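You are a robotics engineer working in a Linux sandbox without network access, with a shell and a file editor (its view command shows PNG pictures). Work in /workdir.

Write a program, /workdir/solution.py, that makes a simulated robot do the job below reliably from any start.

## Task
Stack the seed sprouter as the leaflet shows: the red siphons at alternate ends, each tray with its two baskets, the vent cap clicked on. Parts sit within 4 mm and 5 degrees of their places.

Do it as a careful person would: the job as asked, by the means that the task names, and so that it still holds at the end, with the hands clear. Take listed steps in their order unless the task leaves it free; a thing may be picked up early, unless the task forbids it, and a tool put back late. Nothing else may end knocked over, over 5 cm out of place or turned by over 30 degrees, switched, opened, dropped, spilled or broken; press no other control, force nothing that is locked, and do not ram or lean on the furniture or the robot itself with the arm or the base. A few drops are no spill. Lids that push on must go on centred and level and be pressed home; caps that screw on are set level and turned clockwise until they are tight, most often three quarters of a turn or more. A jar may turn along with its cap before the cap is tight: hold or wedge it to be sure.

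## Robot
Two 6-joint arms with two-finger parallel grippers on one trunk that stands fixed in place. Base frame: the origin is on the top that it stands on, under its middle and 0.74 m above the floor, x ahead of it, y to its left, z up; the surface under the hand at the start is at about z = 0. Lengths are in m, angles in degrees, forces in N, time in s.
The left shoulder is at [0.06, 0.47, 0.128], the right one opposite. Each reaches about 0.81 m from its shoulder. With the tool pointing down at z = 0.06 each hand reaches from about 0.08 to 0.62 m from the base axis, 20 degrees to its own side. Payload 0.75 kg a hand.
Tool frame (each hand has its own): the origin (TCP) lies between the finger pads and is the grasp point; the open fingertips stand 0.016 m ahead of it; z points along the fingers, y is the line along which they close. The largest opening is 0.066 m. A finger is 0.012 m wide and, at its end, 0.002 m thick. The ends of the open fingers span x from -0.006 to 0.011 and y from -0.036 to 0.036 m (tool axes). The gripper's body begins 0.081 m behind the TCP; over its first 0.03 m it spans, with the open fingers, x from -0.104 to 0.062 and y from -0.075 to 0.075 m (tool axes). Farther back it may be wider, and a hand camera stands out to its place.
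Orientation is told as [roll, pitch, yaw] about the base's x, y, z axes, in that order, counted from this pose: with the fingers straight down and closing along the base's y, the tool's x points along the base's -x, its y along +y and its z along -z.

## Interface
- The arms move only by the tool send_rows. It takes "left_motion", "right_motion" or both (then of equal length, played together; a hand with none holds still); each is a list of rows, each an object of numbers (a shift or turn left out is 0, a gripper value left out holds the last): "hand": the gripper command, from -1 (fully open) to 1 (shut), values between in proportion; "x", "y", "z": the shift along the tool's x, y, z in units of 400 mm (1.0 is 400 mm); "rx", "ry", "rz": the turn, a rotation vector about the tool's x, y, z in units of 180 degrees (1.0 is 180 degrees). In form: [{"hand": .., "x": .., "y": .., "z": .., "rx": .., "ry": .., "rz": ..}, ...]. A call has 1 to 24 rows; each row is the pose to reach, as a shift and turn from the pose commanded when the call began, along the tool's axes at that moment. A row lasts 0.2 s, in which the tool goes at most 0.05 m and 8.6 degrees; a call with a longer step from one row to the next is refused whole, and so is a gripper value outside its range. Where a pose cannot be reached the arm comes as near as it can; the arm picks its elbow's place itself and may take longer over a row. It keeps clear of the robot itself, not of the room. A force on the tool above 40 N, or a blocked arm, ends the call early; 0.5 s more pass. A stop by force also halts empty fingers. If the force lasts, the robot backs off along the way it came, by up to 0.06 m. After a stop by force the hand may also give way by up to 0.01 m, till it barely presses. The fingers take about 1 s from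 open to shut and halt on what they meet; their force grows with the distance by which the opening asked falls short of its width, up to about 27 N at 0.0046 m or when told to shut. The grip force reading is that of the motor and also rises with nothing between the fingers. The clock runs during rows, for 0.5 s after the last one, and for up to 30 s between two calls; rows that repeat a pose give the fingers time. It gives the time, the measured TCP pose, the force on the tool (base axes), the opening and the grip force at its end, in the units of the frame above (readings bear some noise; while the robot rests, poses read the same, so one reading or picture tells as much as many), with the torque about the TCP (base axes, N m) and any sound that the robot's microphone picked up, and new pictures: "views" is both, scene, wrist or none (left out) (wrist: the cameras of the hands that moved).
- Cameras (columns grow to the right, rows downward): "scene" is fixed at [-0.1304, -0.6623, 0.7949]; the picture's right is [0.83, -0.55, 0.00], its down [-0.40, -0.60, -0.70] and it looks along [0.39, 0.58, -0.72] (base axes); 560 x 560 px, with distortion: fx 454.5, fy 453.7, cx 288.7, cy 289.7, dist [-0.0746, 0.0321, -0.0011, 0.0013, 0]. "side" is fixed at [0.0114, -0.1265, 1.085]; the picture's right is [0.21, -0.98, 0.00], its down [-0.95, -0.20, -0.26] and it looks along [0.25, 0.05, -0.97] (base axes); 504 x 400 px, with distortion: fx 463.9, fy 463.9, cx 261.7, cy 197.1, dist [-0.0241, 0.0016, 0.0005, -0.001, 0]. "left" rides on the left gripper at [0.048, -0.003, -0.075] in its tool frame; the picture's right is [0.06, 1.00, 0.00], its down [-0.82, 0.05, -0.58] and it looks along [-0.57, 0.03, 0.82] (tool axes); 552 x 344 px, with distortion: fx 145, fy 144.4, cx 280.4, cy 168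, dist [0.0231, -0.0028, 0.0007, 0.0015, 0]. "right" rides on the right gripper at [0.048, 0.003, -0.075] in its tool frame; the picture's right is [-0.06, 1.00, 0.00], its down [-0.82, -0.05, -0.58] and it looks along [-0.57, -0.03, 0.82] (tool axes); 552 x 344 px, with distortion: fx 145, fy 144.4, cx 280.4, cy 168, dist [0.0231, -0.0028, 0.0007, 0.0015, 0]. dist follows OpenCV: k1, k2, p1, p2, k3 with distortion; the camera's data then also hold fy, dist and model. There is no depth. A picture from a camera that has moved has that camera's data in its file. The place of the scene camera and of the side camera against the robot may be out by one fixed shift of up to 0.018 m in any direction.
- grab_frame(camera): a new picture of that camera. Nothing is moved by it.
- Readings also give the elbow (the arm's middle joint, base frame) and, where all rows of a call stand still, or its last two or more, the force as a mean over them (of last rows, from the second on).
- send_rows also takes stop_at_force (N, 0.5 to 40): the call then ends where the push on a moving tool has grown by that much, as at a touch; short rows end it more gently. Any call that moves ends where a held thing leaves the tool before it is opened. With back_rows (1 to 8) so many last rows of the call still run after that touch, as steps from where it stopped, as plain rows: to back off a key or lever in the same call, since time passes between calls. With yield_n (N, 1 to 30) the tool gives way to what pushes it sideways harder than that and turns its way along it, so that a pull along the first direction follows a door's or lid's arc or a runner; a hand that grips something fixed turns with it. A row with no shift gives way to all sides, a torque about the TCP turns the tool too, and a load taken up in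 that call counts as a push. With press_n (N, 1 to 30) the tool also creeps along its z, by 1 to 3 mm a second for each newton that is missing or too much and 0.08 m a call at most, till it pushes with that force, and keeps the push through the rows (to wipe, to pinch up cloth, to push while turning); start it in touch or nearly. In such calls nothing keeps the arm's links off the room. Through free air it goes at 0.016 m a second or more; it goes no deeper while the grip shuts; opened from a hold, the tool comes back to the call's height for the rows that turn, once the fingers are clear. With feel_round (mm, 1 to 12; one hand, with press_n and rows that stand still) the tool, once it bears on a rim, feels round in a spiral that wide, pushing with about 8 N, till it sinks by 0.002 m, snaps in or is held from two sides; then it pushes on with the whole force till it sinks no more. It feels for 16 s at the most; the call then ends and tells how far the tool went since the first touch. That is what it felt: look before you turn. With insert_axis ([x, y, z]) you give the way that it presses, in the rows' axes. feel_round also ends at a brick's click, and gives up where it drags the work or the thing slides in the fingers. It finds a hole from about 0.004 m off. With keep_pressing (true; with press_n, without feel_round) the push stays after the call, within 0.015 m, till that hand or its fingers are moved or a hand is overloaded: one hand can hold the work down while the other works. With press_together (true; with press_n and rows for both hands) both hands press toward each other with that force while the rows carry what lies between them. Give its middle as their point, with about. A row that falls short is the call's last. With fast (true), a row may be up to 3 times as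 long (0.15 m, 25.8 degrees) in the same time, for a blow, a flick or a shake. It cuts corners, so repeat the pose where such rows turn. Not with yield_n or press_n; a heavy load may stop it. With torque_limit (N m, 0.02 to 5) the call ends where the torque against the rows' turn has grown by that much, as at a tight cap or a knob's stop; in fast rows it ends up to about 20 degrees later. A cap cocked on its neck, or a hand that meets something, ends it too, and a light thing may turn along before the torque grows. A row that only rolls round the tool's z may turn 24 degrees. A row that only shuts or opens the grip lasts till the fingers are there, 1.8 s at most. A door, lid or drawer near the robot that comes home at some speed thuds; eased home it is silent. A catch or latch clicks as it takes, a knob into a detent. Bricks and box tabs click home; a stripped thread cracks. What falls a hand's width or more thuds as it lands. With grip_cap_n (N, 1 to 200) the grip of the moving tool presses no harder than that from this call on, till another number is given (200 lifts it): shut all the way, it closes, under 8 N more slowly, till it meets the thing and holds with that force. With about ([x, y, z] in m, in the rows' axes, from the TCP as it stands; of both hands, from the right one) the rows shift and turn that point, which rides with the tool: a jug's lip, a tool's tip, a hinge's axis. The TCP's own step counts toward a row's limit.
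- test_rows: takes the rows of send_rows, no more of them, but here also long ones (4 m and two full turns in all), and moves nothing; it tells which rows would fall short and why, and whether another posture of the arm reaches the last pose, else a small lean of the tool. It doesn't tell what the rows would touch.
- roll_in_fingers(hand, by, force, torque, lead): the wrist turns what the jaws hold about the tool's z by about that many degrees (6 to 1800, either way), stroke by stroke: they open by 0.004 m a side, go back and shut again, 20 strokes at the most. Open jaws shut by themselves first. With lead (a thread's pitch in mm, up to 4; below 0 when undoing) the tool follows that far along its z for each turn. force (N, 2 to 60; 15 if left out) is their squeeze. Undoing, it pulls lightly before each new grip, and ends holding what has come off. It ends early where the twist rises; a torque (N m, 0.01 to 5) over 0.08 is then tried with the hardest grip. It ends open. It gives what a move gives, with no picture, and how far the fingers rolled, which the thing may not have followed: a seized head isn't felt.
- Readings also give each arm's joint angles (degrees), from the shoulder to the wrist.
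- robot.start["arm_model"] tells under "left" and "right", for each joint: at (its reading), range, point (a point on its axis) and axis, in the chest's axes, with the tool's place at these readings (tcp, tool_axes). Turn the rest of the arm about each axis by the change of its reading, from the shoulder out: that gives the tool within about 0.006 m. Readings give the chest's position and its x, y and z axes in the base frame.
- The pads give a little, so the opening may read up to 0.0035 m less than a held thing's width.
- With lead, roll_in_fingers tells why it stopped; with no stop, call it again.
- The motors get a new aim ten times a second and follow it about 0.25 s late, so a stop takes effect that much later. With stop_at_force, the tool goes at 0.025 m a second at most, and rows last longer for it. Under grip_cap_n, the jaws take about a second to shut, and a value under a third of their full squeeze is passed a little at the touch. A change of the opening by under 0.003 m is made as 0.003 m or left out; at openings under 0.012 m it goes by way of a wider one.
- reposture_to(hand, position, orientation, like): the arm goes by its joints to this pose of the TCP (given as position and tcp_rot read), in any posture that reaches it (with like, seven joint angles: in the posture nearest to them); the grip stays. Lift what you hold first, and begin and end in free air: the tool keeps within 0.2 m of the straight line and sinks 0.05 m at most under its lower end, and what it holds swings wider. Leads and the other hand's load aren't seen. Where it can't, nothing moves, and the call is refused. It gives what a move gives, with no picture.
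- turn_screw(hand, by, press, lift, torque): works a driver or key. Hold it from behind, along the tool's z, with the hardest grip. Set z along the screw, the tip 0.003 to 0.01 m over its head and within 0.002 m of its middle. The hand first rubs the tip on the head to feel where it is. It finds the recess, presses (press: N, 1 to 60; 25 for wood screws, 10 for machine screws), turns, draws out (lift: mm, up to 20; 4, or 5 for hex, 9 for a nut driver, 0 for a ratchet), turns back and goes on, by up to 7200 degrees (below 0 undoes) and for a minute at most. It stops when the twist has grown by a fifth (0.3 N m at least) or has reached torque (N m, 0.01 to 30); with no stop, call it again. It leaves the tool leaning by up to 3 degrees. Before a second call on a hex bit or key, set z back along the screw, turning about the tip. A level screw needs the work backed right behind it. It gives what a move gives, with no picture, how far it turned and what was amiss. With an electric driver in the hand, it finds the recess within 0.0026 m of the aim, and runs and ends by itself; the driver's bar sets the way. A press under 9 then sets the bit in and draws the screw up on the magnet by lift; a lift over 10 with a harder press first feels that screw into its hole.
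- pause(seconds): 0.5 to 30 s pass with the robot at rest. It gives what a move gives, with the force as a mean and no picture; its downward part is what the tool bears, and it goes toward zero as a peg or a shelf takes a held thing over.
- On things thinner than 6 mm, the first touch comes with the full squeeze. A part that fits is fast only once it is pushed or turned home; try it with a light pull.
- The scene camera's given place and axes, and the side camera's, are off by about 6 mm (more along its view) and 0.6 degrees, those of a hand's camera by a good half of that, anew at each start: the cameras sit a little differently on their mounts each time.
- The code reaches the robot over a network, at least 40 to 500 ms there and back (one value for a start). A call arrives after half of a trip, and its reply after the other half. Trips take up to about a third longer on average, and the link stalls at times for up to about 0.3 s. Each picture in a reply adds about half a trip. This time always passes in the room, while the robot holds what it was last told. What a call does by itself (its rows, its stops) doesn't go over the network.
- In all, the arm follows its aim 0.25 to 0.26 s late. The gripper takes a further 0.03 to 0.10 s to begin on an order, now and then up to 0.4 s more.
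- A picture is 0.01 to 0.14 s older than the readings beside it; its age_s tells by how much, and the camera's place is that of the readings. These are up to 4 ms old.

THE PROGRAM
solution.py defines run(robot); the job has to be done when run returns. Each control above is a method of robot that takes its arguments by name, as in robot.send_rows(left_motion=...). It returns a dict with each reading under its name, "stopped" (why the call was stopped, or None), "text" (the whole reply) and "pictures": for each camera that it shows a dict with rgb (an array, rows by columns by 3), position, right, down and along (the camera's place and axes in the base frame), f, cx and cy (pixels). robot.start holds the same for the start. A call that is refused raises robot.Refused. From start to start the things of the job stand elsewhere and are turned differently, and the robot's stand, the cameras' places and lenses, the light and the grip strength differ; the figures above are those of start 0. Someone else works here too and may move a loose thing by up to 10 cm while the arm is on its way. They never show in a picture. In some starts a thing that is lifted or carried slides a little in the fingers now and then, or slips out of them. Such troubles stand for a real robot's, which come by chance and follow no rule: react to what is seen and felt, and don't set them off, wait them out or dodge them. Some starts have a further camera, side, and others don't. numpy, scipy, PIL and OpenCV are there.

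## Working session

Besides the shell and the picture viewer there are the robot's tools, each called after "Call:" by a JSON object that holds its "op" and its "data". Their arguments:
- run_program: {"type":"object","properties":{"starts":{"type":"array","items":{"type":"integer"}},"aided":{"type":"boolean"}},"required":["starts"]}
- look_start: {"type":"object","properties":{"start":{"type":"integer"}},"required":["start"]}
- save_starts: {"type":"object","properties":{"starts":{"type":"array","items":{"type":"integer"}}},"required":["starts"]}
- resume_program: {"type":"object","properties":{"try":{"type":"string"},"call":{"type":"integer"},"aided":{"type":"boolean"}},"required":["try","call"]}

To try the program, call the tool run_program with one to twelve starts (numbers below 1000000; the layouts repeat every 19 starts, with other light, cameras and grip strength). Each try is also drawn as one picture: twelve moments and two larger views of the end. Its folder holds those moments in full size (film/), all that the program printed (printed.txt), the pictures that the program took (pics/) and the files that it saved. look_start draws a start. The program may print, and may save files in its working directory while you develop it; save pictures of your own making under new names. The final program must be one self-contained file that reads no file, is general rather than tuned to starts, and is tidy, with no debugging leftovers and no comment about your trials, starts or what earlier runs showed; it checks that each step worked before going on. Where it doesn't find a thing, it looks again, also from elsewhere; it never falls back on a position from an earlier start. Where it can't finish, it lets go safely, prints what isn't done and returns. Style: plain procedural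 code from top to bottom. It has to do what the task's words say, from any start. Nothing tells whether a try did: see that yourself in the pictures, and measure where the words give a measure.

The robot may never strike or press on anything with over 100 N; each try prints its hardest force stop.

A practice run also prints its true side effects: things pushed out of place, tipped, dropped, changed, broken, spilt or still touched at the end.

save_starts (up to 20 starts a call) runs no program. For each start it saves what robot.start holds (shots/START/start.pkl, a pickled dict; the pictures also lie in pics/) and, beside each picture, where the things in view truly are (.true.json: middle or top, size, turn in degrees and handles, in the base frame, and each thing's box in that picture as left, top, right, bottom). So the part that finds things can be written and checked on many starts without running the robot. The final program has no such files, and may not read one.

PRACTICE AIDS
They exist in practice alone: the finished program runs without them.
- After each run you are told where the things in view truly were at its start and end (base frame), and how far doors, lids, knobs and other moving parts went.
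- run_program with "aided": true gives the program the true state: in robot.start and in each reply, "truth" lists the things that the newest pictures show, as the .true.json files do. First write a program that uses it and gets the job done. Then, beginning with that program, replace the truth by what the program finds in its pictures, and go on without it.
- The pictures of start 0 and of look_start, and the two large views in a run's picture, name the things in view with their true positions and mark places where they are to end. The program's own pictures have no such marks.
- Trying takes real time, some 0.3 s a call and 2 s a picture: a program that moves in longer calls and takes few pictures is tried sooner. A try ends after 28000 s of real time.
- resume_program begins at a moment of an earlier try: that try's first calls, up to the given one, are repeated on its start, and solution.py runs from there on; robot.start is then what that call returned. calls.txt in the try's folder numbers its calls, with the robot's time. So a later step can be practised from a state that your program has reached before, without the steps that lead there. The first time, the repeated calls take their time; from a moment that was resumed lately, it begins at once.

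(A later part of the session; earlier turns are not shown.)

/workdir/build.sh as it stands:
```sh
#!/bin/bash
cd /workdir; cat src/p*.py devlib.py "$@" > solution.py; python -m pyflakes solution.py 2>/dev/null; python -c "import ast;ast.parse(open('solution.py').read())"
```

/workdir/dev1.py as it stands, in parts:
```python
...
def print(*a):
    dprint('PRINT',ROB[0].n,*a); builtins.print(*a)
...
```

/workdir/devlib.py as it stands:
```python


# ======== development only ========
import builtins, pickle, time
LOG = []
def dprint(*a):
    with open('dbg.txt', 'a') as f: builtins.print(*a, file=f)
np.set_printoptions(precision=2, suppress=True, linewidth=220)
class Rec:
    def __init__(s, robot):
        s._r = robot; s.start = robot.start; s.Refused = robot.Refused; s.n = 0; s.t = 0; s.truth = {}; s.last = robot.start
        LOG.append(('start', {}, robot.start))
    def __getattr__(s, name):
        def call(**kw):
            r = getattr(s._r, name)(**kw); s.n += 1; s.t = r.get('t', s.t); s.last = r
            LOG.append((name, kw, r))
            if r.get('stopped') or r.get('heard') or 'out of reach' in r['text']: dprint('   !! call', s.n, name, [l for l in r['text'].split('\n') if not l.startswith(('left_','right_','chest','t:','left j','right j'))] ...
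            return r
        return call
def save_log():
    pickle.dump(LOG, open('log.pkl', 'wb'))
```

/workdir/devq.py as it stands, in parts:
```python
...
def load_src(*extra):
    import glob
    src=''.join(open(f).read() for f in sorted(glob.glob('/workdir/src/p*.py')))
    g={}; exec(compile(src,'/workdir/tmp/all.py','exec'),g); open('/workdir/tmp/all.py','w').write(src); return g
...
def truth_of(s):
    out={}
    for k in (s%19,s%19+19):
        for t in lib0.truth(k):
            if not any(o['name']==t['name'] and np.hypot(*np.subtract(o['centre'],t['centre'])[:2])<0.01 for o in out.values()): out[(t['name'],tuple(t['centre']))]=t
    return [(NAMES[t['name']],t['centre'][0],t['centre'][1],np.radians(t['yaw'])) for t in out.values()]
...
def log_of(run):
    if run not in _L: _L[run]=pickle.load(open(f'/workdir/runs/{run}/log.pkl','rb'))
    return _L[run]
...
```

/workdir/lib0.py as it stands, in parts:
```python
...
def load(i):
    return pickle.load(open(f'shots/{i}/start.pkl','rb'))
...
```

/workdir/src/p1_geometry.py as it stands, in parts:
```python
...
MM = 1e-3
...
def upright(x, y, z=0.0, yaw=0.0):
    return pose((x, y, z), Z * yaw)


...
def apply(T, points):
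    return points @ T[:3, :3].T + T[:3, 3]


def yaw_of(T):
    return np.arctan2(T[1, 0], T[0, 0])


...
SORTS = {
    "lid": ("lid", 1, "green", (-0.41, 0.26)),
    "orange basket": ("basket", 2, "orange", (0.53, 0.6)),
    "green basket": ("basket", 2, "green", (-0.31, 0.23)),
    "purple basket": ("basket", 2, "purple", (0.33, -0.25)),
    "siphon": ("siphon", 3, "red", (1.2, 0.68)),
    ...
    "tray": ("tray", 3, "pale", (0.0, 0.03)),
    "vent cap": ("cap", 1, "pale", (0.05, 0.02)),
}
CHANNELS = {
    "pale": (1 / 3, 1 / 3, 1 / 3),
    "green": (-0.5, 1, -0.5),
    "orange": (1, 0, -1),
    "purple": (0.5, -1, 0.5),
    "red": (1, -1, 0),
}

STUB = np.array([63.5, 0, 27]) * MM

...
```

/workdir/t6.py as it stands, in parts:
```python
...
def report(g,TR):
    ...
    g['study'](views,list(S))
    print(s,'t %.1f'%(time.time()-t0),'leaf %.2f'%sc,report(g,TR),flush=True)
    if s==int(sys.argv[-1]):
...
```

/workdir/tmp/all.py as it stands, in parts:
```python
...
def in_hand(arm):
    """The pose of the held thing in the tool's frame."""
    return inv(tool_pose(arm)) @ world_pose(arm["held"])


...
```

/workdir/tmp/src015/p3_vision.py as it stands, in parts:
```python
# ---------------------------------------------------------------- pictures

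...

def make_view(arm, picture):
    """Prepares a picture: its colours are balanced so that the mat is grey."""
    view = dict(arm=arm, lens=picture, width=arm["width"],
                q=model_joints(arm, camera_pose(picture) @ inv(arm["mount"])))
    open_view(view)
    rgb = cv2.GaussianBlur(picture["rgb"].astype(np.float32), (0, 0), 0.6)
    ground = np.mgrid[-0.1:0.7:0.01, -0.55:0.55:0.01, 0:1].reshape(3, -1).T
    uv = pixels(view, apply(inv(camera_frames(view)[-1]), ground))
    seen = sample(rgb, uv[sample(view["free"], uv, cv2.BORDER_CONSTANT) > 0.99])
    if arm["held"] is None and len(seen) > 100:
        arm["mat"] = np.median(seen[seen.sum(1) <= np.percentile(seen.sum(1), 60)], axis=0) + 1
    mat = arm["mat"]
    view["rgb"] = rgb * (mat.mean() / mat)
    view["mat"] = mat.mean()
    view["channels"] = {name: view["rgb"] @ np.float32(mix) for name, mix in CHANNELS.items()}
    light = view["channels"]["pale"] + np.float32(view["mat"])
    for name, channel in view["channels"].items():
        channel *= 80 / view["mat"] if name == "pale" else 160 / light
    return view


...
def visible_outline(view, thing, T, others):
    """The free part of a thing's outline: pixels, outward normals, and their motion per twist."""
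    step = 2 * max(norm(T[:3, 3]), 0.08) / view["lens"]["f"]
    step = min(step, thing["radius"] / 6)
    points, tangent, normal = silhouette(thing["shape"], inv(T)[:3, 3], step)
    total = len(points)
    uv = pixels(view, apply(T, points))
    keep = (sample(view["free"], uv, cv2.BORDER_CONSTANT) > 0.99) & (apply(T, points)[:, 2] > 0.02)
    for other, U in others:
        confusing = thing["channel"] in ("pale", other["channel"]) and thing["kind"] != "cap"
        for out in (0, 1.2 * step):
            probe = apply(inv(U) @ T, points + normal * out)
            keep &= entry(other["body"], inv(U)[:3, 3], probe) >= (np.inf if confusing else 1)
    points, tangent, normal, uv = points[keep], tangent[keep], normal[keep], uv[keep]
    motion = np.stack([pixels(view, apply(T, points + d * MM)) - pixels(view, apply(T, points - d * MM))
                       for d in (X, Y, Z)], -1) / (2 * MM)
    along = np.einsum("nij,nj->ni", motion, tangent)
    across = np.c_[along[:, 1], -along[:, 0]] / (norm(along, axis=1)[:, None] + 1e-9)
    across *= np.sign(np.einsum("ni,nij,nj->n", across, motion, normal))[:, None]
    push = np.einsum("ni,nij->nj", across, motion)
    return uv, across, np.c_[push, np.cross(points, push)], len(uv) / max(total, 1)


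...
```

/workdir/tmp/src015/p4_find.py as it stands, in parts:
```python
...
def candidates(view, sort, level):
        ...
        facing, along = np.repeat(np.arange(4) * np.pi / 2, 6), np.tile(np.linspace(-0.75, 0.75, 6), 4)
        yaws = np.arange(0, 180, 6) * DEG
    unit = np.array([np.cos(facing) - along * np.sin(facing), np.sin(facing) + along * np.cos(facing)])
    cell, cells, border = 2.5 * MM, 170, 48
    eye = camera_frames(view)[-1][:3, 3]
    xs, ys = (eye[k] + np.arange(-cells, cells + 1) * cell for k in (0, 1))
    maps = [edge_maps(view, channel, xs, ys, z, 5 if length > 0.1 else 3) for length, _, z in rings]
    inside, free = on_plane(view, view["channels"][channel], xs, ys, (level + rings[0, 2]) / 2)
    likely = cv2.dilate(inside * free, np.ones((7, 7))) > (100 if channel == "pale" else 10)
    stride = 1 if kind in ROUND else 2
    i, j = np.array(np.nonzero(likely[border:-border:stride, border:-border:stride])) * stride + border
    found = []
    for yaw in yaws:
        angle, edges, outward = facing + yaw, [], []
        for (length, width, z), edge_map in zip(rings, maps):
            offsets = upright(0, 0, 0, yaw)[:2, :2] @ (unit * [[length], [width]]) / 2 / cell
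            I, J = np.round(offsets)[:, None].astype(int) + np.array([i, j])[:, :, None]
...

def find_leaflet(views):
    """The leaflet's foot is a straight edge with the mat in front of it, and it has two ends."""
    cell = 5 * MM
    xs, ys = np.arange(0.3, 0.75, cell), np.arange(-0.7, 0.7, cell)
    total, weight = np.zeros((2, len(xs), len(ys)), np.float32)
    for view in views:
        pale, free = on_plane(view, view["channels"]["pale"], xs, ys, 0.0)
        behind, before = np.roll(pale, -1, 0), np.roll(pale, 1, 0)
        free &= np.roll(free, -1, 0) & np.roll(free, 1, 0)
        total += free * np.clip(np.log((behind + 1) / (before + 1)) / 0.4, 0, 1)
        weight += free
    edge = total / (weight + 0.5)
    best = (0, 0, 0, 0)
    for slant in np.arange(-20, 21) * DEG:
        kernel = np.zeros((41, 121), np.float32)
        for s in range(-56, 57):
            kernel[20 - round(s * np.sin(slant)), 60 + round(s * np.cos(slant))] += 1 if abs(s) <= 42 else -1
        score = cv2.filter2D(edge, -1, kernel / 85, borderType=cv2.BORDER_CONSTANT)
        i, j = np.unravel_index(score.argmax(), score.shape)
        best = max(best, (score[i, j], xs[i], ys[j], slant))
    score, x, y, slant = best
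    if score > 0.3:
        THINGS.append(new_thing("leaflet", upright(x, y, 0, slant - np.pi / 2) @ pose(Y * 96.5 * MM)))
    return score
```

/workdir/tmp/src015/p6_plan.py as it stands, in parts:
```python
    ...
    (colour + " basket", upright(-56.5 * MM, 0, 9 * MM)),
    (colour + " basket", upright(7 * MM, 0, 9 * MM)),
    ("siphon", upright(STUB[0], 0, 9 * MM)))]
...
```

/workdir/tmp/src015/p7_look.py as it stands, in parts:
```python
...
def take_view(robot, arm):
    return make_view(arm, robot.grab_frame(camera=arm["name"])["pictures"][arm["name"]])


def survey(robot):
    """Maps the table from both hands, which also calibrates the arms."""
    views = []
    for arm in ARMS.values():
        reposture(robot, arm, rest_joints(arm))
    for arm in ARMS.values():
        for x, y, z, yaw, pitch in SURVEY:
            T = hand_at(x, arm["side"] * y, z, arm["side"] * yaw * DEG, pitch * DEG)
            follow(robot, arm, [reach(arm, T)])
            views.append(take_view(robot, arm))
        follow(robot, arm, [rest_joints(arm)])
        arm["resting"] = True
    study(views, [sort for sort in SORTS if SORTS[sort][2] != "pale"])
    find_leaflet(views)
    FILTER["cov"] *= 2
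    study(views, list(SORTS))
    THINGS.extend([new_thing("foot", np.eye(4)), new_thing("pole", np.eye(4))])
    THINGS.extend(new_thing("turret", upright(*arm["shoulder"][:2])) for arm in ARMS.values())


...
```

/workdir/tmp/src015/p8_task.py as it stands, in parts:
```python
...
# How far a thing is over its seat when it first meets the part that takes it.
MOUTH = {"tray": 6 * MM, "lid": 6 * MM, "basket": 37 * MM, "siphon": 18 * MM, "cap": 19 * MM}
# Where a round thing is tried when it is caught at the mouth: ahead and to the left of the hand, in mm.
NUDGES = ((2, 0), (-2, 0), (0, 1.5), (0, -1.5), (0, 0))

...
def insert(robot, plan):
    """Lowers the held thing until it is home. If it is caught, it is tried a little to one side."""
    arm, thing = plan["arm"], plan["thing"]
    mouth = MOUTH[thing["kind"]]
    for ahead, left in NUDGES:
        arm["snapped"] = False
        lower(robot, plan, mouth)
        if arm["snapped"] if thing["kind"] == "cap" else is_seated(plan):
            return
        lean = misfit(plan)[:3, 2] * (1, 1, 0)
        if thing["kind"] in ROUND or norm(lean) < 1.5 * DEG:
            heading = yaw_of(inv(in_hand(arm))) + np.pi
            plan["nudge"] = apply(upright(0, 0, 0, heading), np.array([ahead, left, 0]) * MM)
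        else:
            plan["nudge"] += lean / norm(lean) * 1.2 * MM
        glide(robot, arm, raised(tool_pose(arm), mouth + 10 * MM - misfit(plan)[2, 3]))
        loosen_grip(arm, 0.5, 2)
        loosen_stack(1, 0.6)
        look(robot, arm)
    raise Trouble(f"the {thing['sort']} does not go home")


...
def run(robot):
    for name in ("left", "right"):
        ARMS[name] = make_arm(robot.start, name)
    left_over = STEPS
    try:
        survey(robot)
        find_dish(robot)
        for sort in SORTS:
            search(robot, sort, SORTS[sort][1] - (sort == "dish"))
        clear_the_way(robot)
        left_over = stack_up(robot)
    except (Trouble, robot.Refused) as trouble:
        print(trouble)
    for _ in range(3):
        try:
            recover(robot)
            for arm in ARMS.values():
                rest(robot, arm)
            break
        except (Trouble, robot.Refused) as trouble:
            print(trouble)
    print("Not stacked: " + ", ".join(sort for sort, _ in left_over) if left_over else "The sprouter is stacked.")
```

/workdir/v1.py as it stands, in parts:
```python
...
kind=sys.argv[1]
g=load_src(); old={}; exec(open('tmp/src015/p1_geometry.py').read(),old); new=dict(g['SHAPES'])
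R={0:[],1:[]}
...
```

```bash
cd /workdir && export OMP_NUM_THREADS=1 && python - <<'E'
def sub(p,a,b):
    p='src/'+p; s=open(p).read(); assert s.count(a)==1,(p,a,s.count(a)); open(p,'w').write(s.replace(a,b))
sub('p1_geometry.py','''"vent cap": ("cap", 1, "pale", (0.05, 0.02)),''','''"vent cap": ("cap", 1, "white", (0.05, 0.02)),''')
sub('p1_geometry.py','''    "pale": (1 / 3, 1 / 3, 1 / 3),
''','''    "pale": (1 / 3, 1 / 3, 1 / 3),
    "white": (0.5, -0.5, 1),
''')
sub('p1_geometry.py','''    "red": (1, -1, 0),
}
''','''    "red": (1, -1, 0),
}
COLOURLESS = ("pale", "white")
''')
sub('p3_vision.py','''if name == "pale" else 160''','''if name in COLOURLESS else 160''')
sub('p3_vision.py','''other["channel"]) and thing["kind"] != "cap"''','''other["channel"])''')
sub('p4_find.py','''(100 if channel == "pale" else 10)''','''(100 if channel in COLOURLESS else 10)''')
sub('p7_look.py','''if SORTS[sort][2] != "pale"]''','''if SORTS[sort][2] not in COLOURLESS]''')
sub('p6_plan.py','''upright(7 * MM, 0, 9 * MM)''','''upright(7.5 * MM, 0, 9 * MM)''')
sub('p8_task.py','''"cap": 19 * MM}
# Where a round thing is tried when it is caught at the mouth: ahead and to the left of the hand, in mm.
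NUDGES = ((2, 0), (-2, 0), (0, 1.5), (0, -1.5), (0, 0))''','''"cap": 18 * MM}
# Where a thing is tried next when it is caught at the mouth: ahead and to the left, in mm.
NUDGES = ((1.4, 0), (-1.4, 0), (0, 1.2), (0, -1.2), (2.6, 0), (-2.6, 0), (0, 0))''')
sub('p8_task.py','''            heading = yaw_of(inv(in_hand(arm))) + np.pi
            plan["nudge"] = apply(upright(0, 0, 0, heading), np.array([ahead, left, 0]) * MM)''','''            # Ahead is the hand's forward way; for a basket it is away from the divider.
            x, y = -inv(plan["seat"])[:2, 3] if thing["kind"] == "basket" else -inv(in_hand(arm))[:2, 0]
            plan["nudge"] = apply(upright(0, 0, 0, np.arctan2(y, x)), np.array([ahead, left, 0]) * MM)''')
E
cat > v4.py <<'E'
# survey check on logged runs
from devq import *
import t6,time
for run in sys.argv[1:]:
    s=int(run.split('start')[1]); g=load_src(); L=pickle.load(open(f'runs/{run}/log.pkl','rb')); t0=time.time()
    for n in ('left','right'): g['ARMS'][n]=g['make_arm'](L[0][2],n)
    views=[g['make_view'](g['ARMS'][k['camera']],r['pictures'][k['camera']]) for n,k,r in L if n=='grab_frame' and 1][:18] if 0 else [g['make_view'](g['ARMS'][k['camera']],r['pictures'][k['camera']]) for n,k,r in [x for x in L if x[0]=='grab_frame'][:18]]
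    S=g['SORTS']
    g['study'](views,[k for k in S if S[k][2] not in g['COLOURLESS']])
    sc=g['find_leaflet'](views); g['FILTER']['cov']*=2
    g['study'](views,list(S))
    print(run,'t %.1f'%(time.time()-t0),'leaf %.2f'%sc,t6.report(g,truth_of(s)),flush=True)
E
ls runs | grep -E "^(009|010)" | tr '\n' ' '; (python v4.py 015_start5 015_start0 015_start1 015_start17 > tmp/o1.txt & python v4.py $(ls runs | grep -E "^009" | head -6) > tmp/o2.txt; wait); cat tmp/o1.txt tmp/o2.txt
```

```text
009_start0 009_start1 009_start10 009_start11 009_start2 009_start3 009_start4 009_start5 009_start6 009_start7 009_start8 009_start9 010_start17 010_start2 015_start5 t 24.4 leaf 0.72 gauge [-1.08 -3.1  -0.12] max 2.1 ora:7/0 ora:9/0 gre:8/0 gre:5/0 pur:10/0 sip:13/0 sip:8/0 sip:10/0 pur:6/0 lid:11/0 LEA:0/0 tra:12/0v2.4 dis:18/0 tra:5/0v1.4 ven:9/0 tra:4/0v1.2
015_start0 t 18.5 leaf 0.82 gauge [ 8.95  2.41 -0.22] max 3.0 gre:5/0 gre:11/0 ora:19/0 ora:13/0 pur:10/0 sip:9/0 sip:11/0 sip:10/0 pur:7/0 lid:9/0 LEA:0/0 tra:12/0v2.4 dis:17/0 ven:9/0 tra:4/0v0.7 tra:4/0v0.6
015_start1 t 15.4 leaf 0.83 gauge [-2.94  3.06  0.43] max 2.4 ora:11/0 gre:12/0 gre:8/0 ora:16/0 pur:9/0 sip:7/0 sip:7/0 sip:6/0 pur:4/0 lid:13/0 LEA:0/0 dis:18/0 tra:9/0v1.6 ven:11/0 tra:4/0v1.0 tra:4/0v0.8
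015_start17 t 19.6 leaf 0.86 gauge [ 0.69  0.3  -0.12] max 2.7 ora:14/0 gre:4/0 gre:7/0 pur:14/0 lid:12/0 ora:15/0 sip:8/0 sip:10/0 sip:14/0 pur:6/0 LEA:0/0 dis:17/0 ven:7/0 tra:5/0v1.0 tra:2/0v0.4 tra:5/0v1.0
009_start0 t 17.9 leaf 0.80 gauge [ 9.66  6.23 -0.66] max 3.2 ora:18/0 ora:13/0 gre:11/0 pur:10/0 gre:5/0 sip:11/0 sip:10/0 sip:11/0 lid:9/0 pur:7/0 LEA:0/0 dis:16/0 tra:12/0v2.0 ven:10/0 tra:4/0v0.7 tra:4/0v0.6
009_start1 t 19.4 leaf 0.79 gauge [-9.4   1.51 -1.42] max 2.0 lid:13/0 ora:11/0 gre:13/0 ora:17/0 gre:7/0 sip:8/0 sip:7/0 sip:6/0 pur:9/0 pur:4/0 LEA:0/0 dis:19/0 tra:10/0v1.8 ven:12/0 tra:4/0v1.0 tra:4/0v0.9
009_start10 t 15.9 leaf 0.83 gauge [1.87 1.38 0.09] max 3.3 lid:12/0 ora:12/0 gre:7/0 pur:11/0 ora:20/0 gre:8/0 sip:11/0 sip:8/0 sip:6/0 pur:6/0 LEA:0/0 dis:18/0 tra:12/0v1.8 ven:11/0 tra:4/0v0.7 tra:5/0v0.7
009_start11 t 18.4 leaf 0.86 gauge [-4.57 10.95 -1.29] max 3.2 ora:14/0 ora:16/0 gre:10/0 gre:6/0 sip:8/0 sip:7/0 sip:7/0 pur:11/0 pur:6/0 lid:9/0 LEA:0/0 dis:17/0 tra:12/0v2.2 tra:5/0v1.3 ven:7/0 tra:4/0v0.7
009_start2 t 13.5 leaf 0.89 gauge [-0.51  4.33 -0.22] max 2.0 lid:12/0 ora:10/0 gre:6/0 ora:11/0 gre:4/0 sip:14/0 sip:9/0 sip:6/0 pur:6/0 pur:2/0 LEA:0/0 dis:19/0 tra:14/0v2.9 ven:12/0 tra:6/0v0.8 tra:9/0v1.2
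009_start3 t 16.4 leaf 0.88 gauge [ 2.99 -1.4   0.57] max 2.2 ora:11/0 gre:8/0 sip:14/0 sip:14/0 ora:11/0 gre:4/0 sip:8/0 pur:7/0 lid:9/0 pur:5/0 LEA:0/0 dis:20/0 tra:13/0v2.5 ven:12/0 tra:7/0v1.5 tra:5/0v1.5
```

```bash
cd /workdir && ./build.sh dev1.py && cp solution.py tmp/sol016.py
```

```text
(no output)
```

Call:
{"op": "run_program", "data": {"starts": [2,3,4,6,7,8,9,10], "aided": true}}

```text
start 2: the program ran to its end; ended at 815 s after 488 calls; force stops 0; side effects: none; picture: runs/016_start2/film.png
truly, at the start (base frame, m): sprouter dish middle [0.316, -0.013, 0.026], turned -88.0 degrees; sprouter tray middle [0.226, 0.231, 0.023], turned -95.0 degrees; siphon cap middle [0.226, 0.022, 0.015], turned 97.0 degrees; green seed basket middle [0.511, 0.349, 0.015], turned 31.0 degrees; green seed basket middle [0.539, 0.137, 0.015], turned -109.0 degrees; sprouter tray middle [0.264, -0.261, 0.023], turned -92.0 degrees; siphon cap middle [0.175, 0.101, 0.015], turned 140.0 degrees; orange seed basket middle [0.468, 0.027, 0.015], turned -174.0 degrees; orange seed basket middle [0.467, -0.076, 0.015], turned -83.0 degrees; sprouter tray middle [0.353, 0.239, 0.023], turned -95.0 degrees; siphon cap middle [0.114, 0.082, 0.015], turned 154.0 degrees; purple seed basket middle [0.481, -0.244, 0.015], turned -9.0 degrees; purple seed basket middle [0.468, -0.409, 0.015], turned -64.0 degrees; sprouter lid middle [0.38, -0.221, 0.014], turned -87.0 degrees; vent cap middle [0.192, -0.057, 0.011], turned -179.0 degrees; sprouter leaflet middle [0.644, -0.189, 0.133], turned -89.0 degrees
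truly, at the end (base frame, m): sprouter dish middle [0.316, -0.013, 0.026], turned -88.0 degrees; sprouter tray middle [0.315, -0.011, 0.152], turned -88.0 degrees; siphon cap middle [0.318, -0.076, 0.071], turned -171.0 degrees; green seed basket middle [0.316, 0.042, 0.071], turned 92.0 degrees; green seed basket middle [0.317, -0.019, 0.071], turned -88.0 degrees; sprouter tray middle [0.315, -0.012, 0.111], turned 92.0 degrees; siphon cap middle [0.314, 0.051, 0.112], turned 155.0 degrees; orange seed basket middle [0.316, -0.005, 0.112], turned -89.0 degrees; orange seed basket middle [0.316, -0.067, 0.112], turned 92.0 degrees; sprouter tray middle [0.316, -0.013, 0.07], turned -88.0 degrees; siphon cap middle [0.316, -0.075, 0.153], turned -112.0 degrees; purple seed basket middle [0.314, -0.019, 0.153], turned -88.0 degrees; purple seed basket middle [0.313, 0.044, 0.153], turned -88.0 degrees; sprouter lid middle [0.314, -0.011, 0.184], turned 92.0 degrees; vent cap middle [0.314, -0.011, 0.191], turned -163.0 degrees
the siphon is not where it was; trying again
The sprouter is stacked.

start 3: the program ran to its end; ended at 919 s after 483 calls; force stops 0; side effects: none; picture: runs/016_start3/film.png
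truly, at the start (base frame, m): sprouter dish middle [0.332, -0.026, 0.026], turned -95.0 degrees; sprouter tray middle [0.176, 0.213, 0.023], turned 122.0 degrees; siphon cap middle [0.142, 0.034, 0.015], turned 123.0 degrees; green seed basket middle [0.514, 0.354, 0.015], turned 149.0 degrees; green seed basket middle [0.523, 0.15, 0.015], turned -55.0 degrees; sprouter tray middle [0.152, -0.178, 0.023], turned 174.0 degrees; siphon cap middle [0.217, 0.082, 0.015], turned -145.0 degrees; orange seed basket middle [0.505, 0.034, 0.015], turned -2.0 degrees; orange seed basket middle [0.465, -0.081, 0.015], turned -8.0 degrees; sprouter tray middle [0.375, 0.229, 0.023], turned -91.0 degrees; siphon cap middle [0.209, -0.007, 0.015], turned 135.0 degrees; purple seed basket middle [0.461, -0.206, 0.015], turned -5.0 degrees; purple seed basket middle [0.474, -0.315, 0.015], turned 177.0 degrees; sprouter lid middle [0.331, -0.294, 0.014], turned -99.0 degrees; vent cap middle [0.209, -0.058, 0.011], turned -25.0 degrees; sprouter leaflet middle [0.631, -0.334, 0.133], turned -93.0 degrees
truly, at the end (base frame, m): sprouter dish middle [0.332, -0.026, 0.026], turned -95.0 degrees; sprouter tray middle [0.333, -0.026, 0.07], turned -95.0 degrees; siphon cap middle [0.329, -0.09, 0.153], turned -152.0 degrees; green seed basket middle [0.34, 0.03, 0.071], turned -95.0 degrees; green seed basket middle [0.333, -0.033, 0.071], turned -95.0 degrees; sprouter tray middle [0.334, -0.026, 0.111], turned 85.0 degrees; siphon cap middle [0.34, 0.037, 0.112], turned -75.0 degrees; orange seed basket middle [0.336, -0.017, 0.112], turned 85.0 degrees; orange seed basket middle [0.329, -0.081, 0.112], turned 85.0 degrees; sprouter tray middle [0.335, -0.026, 0.152], turned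 -95.0 degrees; siphon cap middle [0.327, -0.09, 0.071], turned -78.0 degrees; purple seed basket middle [0.341, 0.029, 0.153], turned 85.0 degrees; purple seed basket middle [0.335, -0.033, 0.153], turned -95.0 degrees; sprouter lid middle [0.335, -0.026, 0.184], turned 85.0 degrees; vent cap middle [0.335, -0.026, 0.191], turned 40.0 degrees; sprouter leaflet middle [0.631, -0.334, 0.133], turned -93.0 degrees
the green basket is not where it was; trying again
The sprouter is stacked.

start 4: the program ran to its end; ended at 861 s after 533 calls; force stops 0; side effects: none; picture: runs/016_start4/film.png
truly, at the start (base frame, m): sprouter dish middle [0.264, -0.009, 0.026], turned -85.0 degrees; sprouter tray middle [0.142, 0.226, 0.023], turned -96.0 degrees; siphon cap middle [0.158, 0.082, 0.015], turned -68.0 degrees; green seed basket middle [0.442, 0.319, 0.015], turned -96.0 degrees; green seed basket middle [0.578, 0.128, 0.015], turned -135.0 degrees; sprouter tray middle [0.045, -0.219, 0.023], turned 12.0 degrees; siphon cap middle [0.169, 0.027, 0.015], turned 105.0 degrees; orange seed basket middle [0.378, 0.041, 0.015], turned 174.0 degrees; orange seed basket middle [0.407, -0.063, 0.015], turned -176.0 degrees; sprouter tray middle [0.297, 0.238, 0.023], turned -76.0 degrees; siphon cap middle [0.099, -0.001, 0.015], turned -11.0 degrees; purple seed basket middle [0.373, -0.179, 0.015], turned 7.0 degrees; purple seed basket middle [0.42, -0.293, 0.015], turned -10.0 degrees; sprouter lid middle [0.288, -0.378, 0.014], turned 118.0 degrees; vent cap middle [0.123, -0.088, 0.011], turned -56.0 degrees; sprouter leaflet middle [0.583, -0.263, 0.133], turned -93.0 degrees
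truly, at the end (base frame, m): sprouter dish middle [0.264, -0.008, 0.026], turned -85.0 degrees; sprouter tray middle [0.264, -0.006, 0.152], turned -85.0 degrees; siphon cap middle [0.26, 0.056, 0.112], turned 80.0 degrees; green seed basket middle [0.26, 0.047, 0.071], turned 95.0 degrees; green seed basket middle [0.265, -0.016, 0.071], turned -85.0 degrees; sprouter tray middle [0.265, -0.007, 0.111], turned 95.0 degrees; siphon cap middle [0.268, -0.071, 0.071], turned 16.0 degrees; orange seed basket middle [0.271, -0.064, 0.112], turned -86.0 degrees; orange seed basket middle [0.265, 0.002, 0.112], turned 94.0 degrees; sprouter tray middle [0.264, -0.008, 0.07], turned -85.0 degrees; siphon cap middle [0.269, -0.069, 0.153], turned 50.0 degrees; purple seed basket middle [0.261, 0.051, 0.153], turned -86.0 degrees; purple seed basket middle [0.266, -0.012, 0.153], turned -85.0 degrees; sprouter lid middle [0.264, -0.006, 0.184], turned -85.0 degrees; vent cap middle [0.264, -0.006, 0.191], turned -6.0 degrees; sprouter leaflet middle [0.583, -0.263, 0.133], turned -93.0 degrees
The sprouter is stacked.

start 6: the program ran to its end; ended at 967 s after 589 calls; force stops 0; side effects: none; picture: runs/016_start6/film.png
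truly, at the start (base frame, m): sprouter dish middle [0.362, -0.04, 0.026], turned -79.0 degrees; sprouter tray middle [0.169, 0.241, 0.023], turned -116.0 degrees; siphon cap middle [0.234, 0.106, 0.015], turned 148.0 degrees; green seed basket middle [0.658, 0.178, 0.015], turned 117.0 degrees; green seed basket middle [0.486, 0.167, 0.015], turned -15.0 degrees; sprouter tray middle [0.108, -0.228, 0.023], turned -141.0 degrees; siphon cap middle [0.165, -0.036, 0.015], turned 7.0 degrees; orange seed basket middle [0.531, 0.036, 0.015], turned 11.0 degrees; orange seed basket middle [0.481, -0.077, 0.015], turned 0.0 degrees; sprouter tray middle [0.366, 0.22, 0.023], turned -78.0 degrees; siphon cap middle [0.156, -0.078, 0.015], turned -93.0 degrees; purple seed basket middle [0.486, -0.191, 0.015], turned 0.0 degrees; purple seed basket middle [0.461, -0.331, 0.015], turned 21.0 degrees; sprouter lid middle [0.325, -0.273, 0.014], turned -74.0 degrees; vent cap middle [0.098, -0.061, 0.011], turned -81.0 degrees; sprouter leaflet middle [0.641, -0.269, 0.133], turned -86.0 degrees
truly, at the end (base frame, m): sprouter dish middle [0.362, -0.04, 0.026], turned -79.0 degrees; sprouter tray middle [0.361, -0.041, 0.07], turned -79.0 degrees; siphon cap middle [0.349, 0.021, 0.112], turned 74.0 degrees; green seed basket middle [0.364, -0.048, 0.071], turned 100.0 degrees; green seed basket middle [0.35, 0.015, 0.071], turned -79.0 degrees; sprouter tray middle [0.361, -0.041, 0.111], turned 101.0 degrees; siphon cap middle [0.373, -0.105, 0.153], turned 110.0 degrees; orange seed basket middle [0.358, -0.035, 0.112], turned 101.0 degrees; orange seed basket middle [0.372, -0.098, 0.112], turned -79.0 degrees; sprouter tray middle [0.361, -0.042, 0.152], turned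 -79.0 degrees; siphon cap middle [0.373, -0.104, 0.071], turned -101.0 degrees; purple seed basket middle [0.352, 0.013, 0.153], turned -79.0 degrees; purple seed basket middle [0.363, -0.051, 0.153], turned 101.0 degrees; sprouter lid middle [0.362, -0.042, 0.184], turned 101.0 degrees; vent cap middle [0.362, -0.042, 0.191], turned 160.0 degrees
The sprouter is stacked.

start 7: the program ran to its end; ended at 1034 s after 568 calls; force stops 0; side effects: none; picture: runs/016_start7/film.png
truly, at the start (base frame, m): sprouter dish middle [0.346, -0.022, 0.026], turned -102.0 degrees; sprouter tray middle [0.174, 0.173, 0.023], turned 180.0 degrees; siphon cap middle [0.202, 0.077, 0.015], turned -18.0 degrees; green seed basket middle [0.599, 0.18, 0.015], turned 171.0 degrees; green seed basket middle [0.507, 0.186, 0.015], turned 15.0 degrees; sprouter tray middle [0.178, -0.27, 0.023], turned 65.0 degrees; siphon cap middle [0.166, -0.085, 0.015], turned -144.0 degrees; orange seed basket middle [0.522, 0.064, 0.015], turned -39.0 degrees; orange seed basket middle [0.469, -0.068, 0.015], turned 2.0 degrees; sprouter tray middle [0.376, 0.218, 0.023], turned -81.0 degrees; siphon cap middle [0.114, -0.099, 0.015], turned -137.0 degrees; purple seed basket middle [0.494, -0.185, 0.015], turned 85.0 degrees; purple seed basket middle [0.494, -0.309, 0.015], turned 25.0 degrees; sprouter lid middle [0.358, -0.262, 0.014], turned -73.0 degrees; vent cap middle [0.213, -0.011, 0.011], turned -43.0 degrees; sprouter leaflet middle [0.654, -0.29, 0.133], turned -90.0 degrees
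truly, at the end (base frame, m): sprouter dish middle [0.346, -0.022, 0.026], turned -102.0 degrees; sprouter tray middle [0.346, -0.021, 0.07], turned -102.0 degrees; siphon cap middle [0.359, 0.042, 0.112], turned -150.0 degrees; green seed basket middle [0.359, 0.033, 0.071], turned 78.0 degrees; green seed basket middle [0.346, -0.031, 0.071], turned 78.0 degrees; sprouter tray middle [0.346, -0.02, 0.111], turned 78.0 degrees; siphon cap middle [0.332, -0.082, 0.153], turned -109.0 degrees; orange seed basket middle [0.349, -0.013, 0.112], turned -102.0 degrees; orange seed basket middle [0.333, -0.075, 0.112], turned -102.0 degrees; sprouter tray middle [0.346, -0.02, 0.152], turned -102.0 degrees; siphon cap middle [0.333, -0.083, 0.071], turned -64.0 degrees; purple seed basket middle [0.357, 0.036, 0.153], turned 78.0 degrees; purple seed basket middle [0.343, -0.027, 0.153], turned 78.0 degrees; sprouter lid middle [0.345, -0.019, 0.184], turned -102.0 degrees; vent cap middle [0.345, -0.019, 0.191], turned 31.0 degrees
The sprouter is stacked.

start 8: the program ran to its end; ended at 900 s after 553 calls; force stops 0; side effects: none; picture: runs/016_start8/film.png
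truly, at the start (base frame, m): sprouter dish middle [0.341, -0.022, 0.026], turned -89.0 degrees; sprouter tray middle [0.198, 0.21, 0.023], turned -171.0 degrees; siphon cap middle [0.196, 0.046, 0.015], turned -120.0 degrees; green seed basket middle [0.501, 0.265, 0.015], turned 19.0 degrees; green seed basket middle [0.531, 0.156, 0.015], turned -6.0 degrees; sprouter tray middle [0.108, -0.232, 0.023], turned 45.0 degrees; siphon cap middle [0.24, 0.008, 0.015], turned -88.0 degrees; orange seed basket middle [0.59, 0.048, 0.015], turned 132.0 degrees; orange seed basket middle [0.45, -0.078, 0.015], turned -5.0 degrees; sprouter tray middle [0.371, 0.186, 0.023], turned -85.0 degrees; siphon cap middle [0.16, -0.013, 0.015], turned -138.0 degrees; purple seed basket middle [0.491, -0.25, 0.015], turned 158.0 degrees; purple seed basket middle [0.424, -0.407, 0.015], turned 67.0 degrees; sprouter lid middle [0.372, -0.238, 0.014], turned -92.0 degrees; vent cap middle [0.254, -0.18, 0.011], turned 84.0 degrees; sprouter leaflet middle [0.657, -0.279, 0.133], turned -90.0 degrees
truly, at the end (base frame, m): sprouter dish middle [0.341, -0.022, 0.026], turned -89.0 degrees; sprouter tray middle [0.342, -0.02, 0.152], turned -89.0 degrees; siphon cap middle [0.342, 0.043, 0.112], turned 19.0 degrees; green seed basket middle [0.342, 0.034, 0.071], turned 91.0 degrees; green seed basket middle [0.344, -0.03, 0.071], turned 91.0 degrees; sprouter tray middle [0.343, -0.02, 0.111], turned 91.0 degrees; siphon cap middle [0.343, -0.084, 0.071], turned 1.0 degrees; orange seed basket middle [0.344, -0.077, 0.112], turned 91.0 degrees; orange seed basket middle [0.341, -0.014, 0.112], turned -89.0 degrees; sprouter tray middle [0.342, -0.021, 0.07], turned -89.0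 degrees; siphon cap middle [0.343, -0.083, 0.153], turned -78.0 degrees; purple seed basket middle [0.341, -0.026, 0.153], turned 91.0 degrees; purple seed basket middle [0.34, 0.037, 0.153], turned -89.0 degrees; sprouter lid middle [0.342, -0.019, 0.184], turned 91.0 degrees; vent cap middle [0.342, -0.019, 0.191], turned 140.0 degrees
the tray is not where it was; trying again
the orange basket is not where it was; trying again
The sprouter is stacked.

start 9: the program ran to its end; ended at 1022 s after 608 calls; force stops 0; side effects: none; picture: runs/016_start9/film.png
truly, at the start (base frame, m): sprouter dish middle [0.332, -0.027, 0.026], turned -94.0 degrees; sprouter tray middle [0.176, 0.215, 0.023], turned -91.0 degrees; siphon cap middle [0.182, 0.067, 0.015], turned -79.0 degrees; green seed basket middle [0.553, 0.284, 0.015], turned -68.0 degrees; green seed basket middle [0.612, 0.064, 0.015], turned 146.0 degrees; sprouter tray middle [0.147, -0.23, 0.023], turned 178.0 degrees; siphon cap middle [0.217, -0.06, 0.015], turned -168.0 degrees; orange seed basket middle [0.501, 0.124, 0.015], turned -100.0 degrees; orange seed basket middle [0.455, -0.072, 0.015], turned 153.0 degrees; sprouter tray middle [0.34, 0.224, 0.023], turned -88.0 degrees; siphon cap middle [0.207, 0.027, 0.015], turned -93.0 degrees; purple seed basket middle [0.485, -0.186, 0.015], turned -18.0 degrees; purple seed basket middle [0.413, -0.398, 0.015], turned 84.0 degrees; sprouter lid middle [0.377, -0.24, 0.014], turned -90.0 degrees; vent cap middle [0.153, -0.057, 0.011], turned 136.0 degrees
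truly, at the end (base frame, m): sprouter dish middle [0.332, -0.027, 0.026], turned -94.0 degrees; sprouter tray middle [0.333, -0.025, 0.111], turned 86.0 degrees; siphon cap middle [0.338, 0.038, 0.112], turned -107.0 degrees; green seed basket middle [0.332, -0.033, 0.071], turned -93.0 degrees; green seed basket middle [0.335, 0.029, 0.071], turned 86.0 degrees; sprouter tray middle [0.334, -0.025, 0.152], turned -94.0 degrees; siphon cap middle [0.329, -0.09, 0.071], turned -80.0 degrees; orange seed basket middle [0.334, -0.016, 0.112], turned -94.0 degrees; orange seed basket middle [0.33, -0.08, 0.112], turned 86.0 degrees; sprouter tray middle [0.333, -0.026, 0.07], turned -94.0 degrees; siphon cap middle [0.331, -0.088, 0.153], turned -158.0 degrees; purple seed basket middle [0.335, -0.032, 0.153], turned -94.0 degrees; purple seed basket middle [0.339, 0.031, 0.153], turned 87.0 degrees; sprouter lid middle [0.335, -0.024, 0.184], turned 86.0 degrees; vent cap middle [0.335, -0.024, 0.191], turned 74.0 degrees
the tray is not where it was; trying again
The sprouter is stacked.

start 10: the program ran to its end; ended at 869 s after 545 calls; force stops 0; side effects: none; picture: runs/016_start10/film.png
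truly, at the start (base frame, m): sprouter dish middle [0.272, 0.034, 0.026], turned -85.0 degrees; sprouter tray middle [0.138, 0.258, 0.023], turned -20.0 degrees; siphon cap middle [0.152, 0.149, 0.015], turned -132.0 degrees; green seed basket middle [0.448, 0.372, 0.015], turned -86.0 degrees; green seed basket middle [0.49, 0.207, 0.015], turned -18.0 degrees; sprouter tray middle [0.151, -0.218, 0.023], turned -63.0 degrees; siphon cap middle [0.141, 0.073, 0.015], turned 4.0 degrees; orange seed basket middle [0.464, 0.085, 0.015], turned -156.0 degrees; orange seed basket middle [0.398, -0.03, 0.015], turned -14.0 degrees; sprouter tray middle [0.325, 0.251, 0.023], turned -85.0 degrees; siphon cap middle [0.114, 0.016, 0.015], turned 28.0 degrees; purple seed basket middle [0.415, -0.174, 0.015], turned -4.0 degrees; purple seed basket middle [0.353, -0.389, 0.015], turned -84.0 degrees; sprouter lid middle [0.311, -0.185, 0.014], turned -91.0 degrees; vent cap middle [0.145, -0.055, 0.011], turned 68.0 degrees; sprouter leaflet middle [0.604, -0.24, 0.133], turned -90.0 degrees
truly, at the end (base frame, m): sprouter dish middle [0.272, 0.034, 0.026], turned -85.0 degrees; sprouter tray middle [0.273, 0.034, 0.152], turned -84.0 degrees; siphon cap middle [0.266, 0.098, 0.112], turned -58.0 degrees; green seed basket middle [0.265, 0.09, 0.071], turned 96.0 degrees; green seed basket middle [0.272, 0.026, 0.071], turned 96.0 degrees; sprouter tray middle [0.272, 0.034, 0.111], turned 96.0 degrees; siphon cap middle [0.279, -0.03, 0.153], turned -79.0 degrees; orange seed basket middle [0.272, 0.041, 0.112], turned 96.0 degrees; orange seed basket middle [0.279, -0.021, 0.112], turned -84.0 degrees; sprouter tray middle [0.272, 0.034, 0.07], turned -84.0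 degrees; siphon cap middle [0.278, -0.029, 0.071], turned 75.0 degrees; purple seed basket middle [0.275, 0.028, 0.153], turned -84.0 degrees; purple seed basket middle [0.266, 0.089, 0.153], turned -84.0 degrees; sprouter lid middle [0.274, 0.033, 0.184], turned -84.0 degrees; vent cap middle [0.274, 0.033, 0.191], turned -91.0 degrees
the right arm does not reach; trying again
The sprouter is stacked.
```

```bash
cd /workdir && ls runs/016_start2 | grep -v "^ov_" ; cat runs/016_start2/printed.txt | cut -c1-300; tail -3 runs/016_start2/calls.txt; ls runs/016_start2/film runs/016_start2/pics | head -30; diff <(cat src/p*.py devlib.py dev1.py) solution.py && echo same
```

```text
calls.txt
dbg.txt
film
film.png
log.pkl
pics
printed.txt
rec.pkl
solution.py
the siphon is not where it was; trying again
The sprouter is stacked.
486 804.1 s send_rows
487 809.7 s send_rows
488 814.9 s send_rows
runs/016_start2/film:
00_0s.png
01_26s.png
02_86s.png
03_111s.png
04_144s.png
05_182s.png
06_257s.png
07_325s.png
08_407s.png
09_511s.png
10_677s.png
11_815s.png

runs/016_start2/pics:
000_left.json
000_left.png
000_right.json
000_right.png
000_scene.json
000_scene.png
000_side.json
000_side.png
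005_left.json
005_left.png
007_left.json
007_left.png
009_left.json
009_left.png
012_left.json
same
```

```bash
cd /workdir && for d in runs/016_*; do echo "$d picks $(grep -c ^PICK $d/dbg.txt) lowers $(grep -c LOWER $d/dbg.txt) slid $(grep -c SLID $d/dbg.txt) notplaced $(grep -c 'DONE.*False' $d/dbg.txt) $(grep END $d/dbg.txt)"; grep -E "PRINT|CRASH|!!" $d/dbg.txt | cut -c1-170; done
```

```text
runs/016_start10 picks 15 lowers 23 slid 14 notplaced 1 END t 868.6 calls 545 cpu 156.317024085
PRINT 334 the right arm does not reach; trying again
   !! call 538 send_rows ['heard: snap']
PRINT 545 The sprouter is stacked.
runs/016_start2 picks 15 lowers 17 slid 4 notplaced 0 END t 814.9 calls 488 cpu 160.876650642
PRINT 255 the siphon is not where it was; trying again
   !! call 480 send_rows ['heard: snap']
PRINT 488 The sprouter is stacked.
runs/016_start3 picks 15 lowers 19 slid 5 notplaced 0 END t 918.5 calls 483 cpu 148.220545819
PRINT 98 the green basket is not where it was; trying again
   !! call 475 send_rows ['heard: snap']
PRINT 483 The sprouter is stacked.
runs/016_start4 picks 14 lowers 18 slid 9 notplaced 0 END t 861.2 calls 533 cpu 141.334165883
   !! call 526 send_rows ['heard: snap']
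PRINT 533 The sprouter is stacked.
runs/016_start6 picks 15 lowers 25 slid 8 notplaced 1 END t 966.5 calls 589 cpu 200.730548928
   !! call 582 send_rows ['heard: snap']
PRINT 589 The sprouter is stacked.
runs/016_start7 picks 15 lowers 19 slid 10 notplaced 1 END t 1033.4 calls 568 cpu 169.964606598
   !! call 560 send_rows ['heard: snap']
PRINT 568 The sprouter is stacked.
runs/016_start8 picks 16 lowers 23 slid 12 notplaced 0 END t 899.9 calls 553 cpu 168.532701576
PRINT 43 the tray is not where it was; trying again
PRINT 238 the orange basket is not where it was; trying again
   !! call 546 send_rows ['heard: snap']
PRINT 553 The sprouter is stacked.
runs/016_start9 picks 15 lowers 24 slid 3 notplaced 0 END t 1022.1 calls 608 cpu 175.381967928
PRINT 185 the tray is not where it was; trying again
   !! call 601 send_rows ['heard: snap']
PRINT 608 The sprouter is stacked.
```

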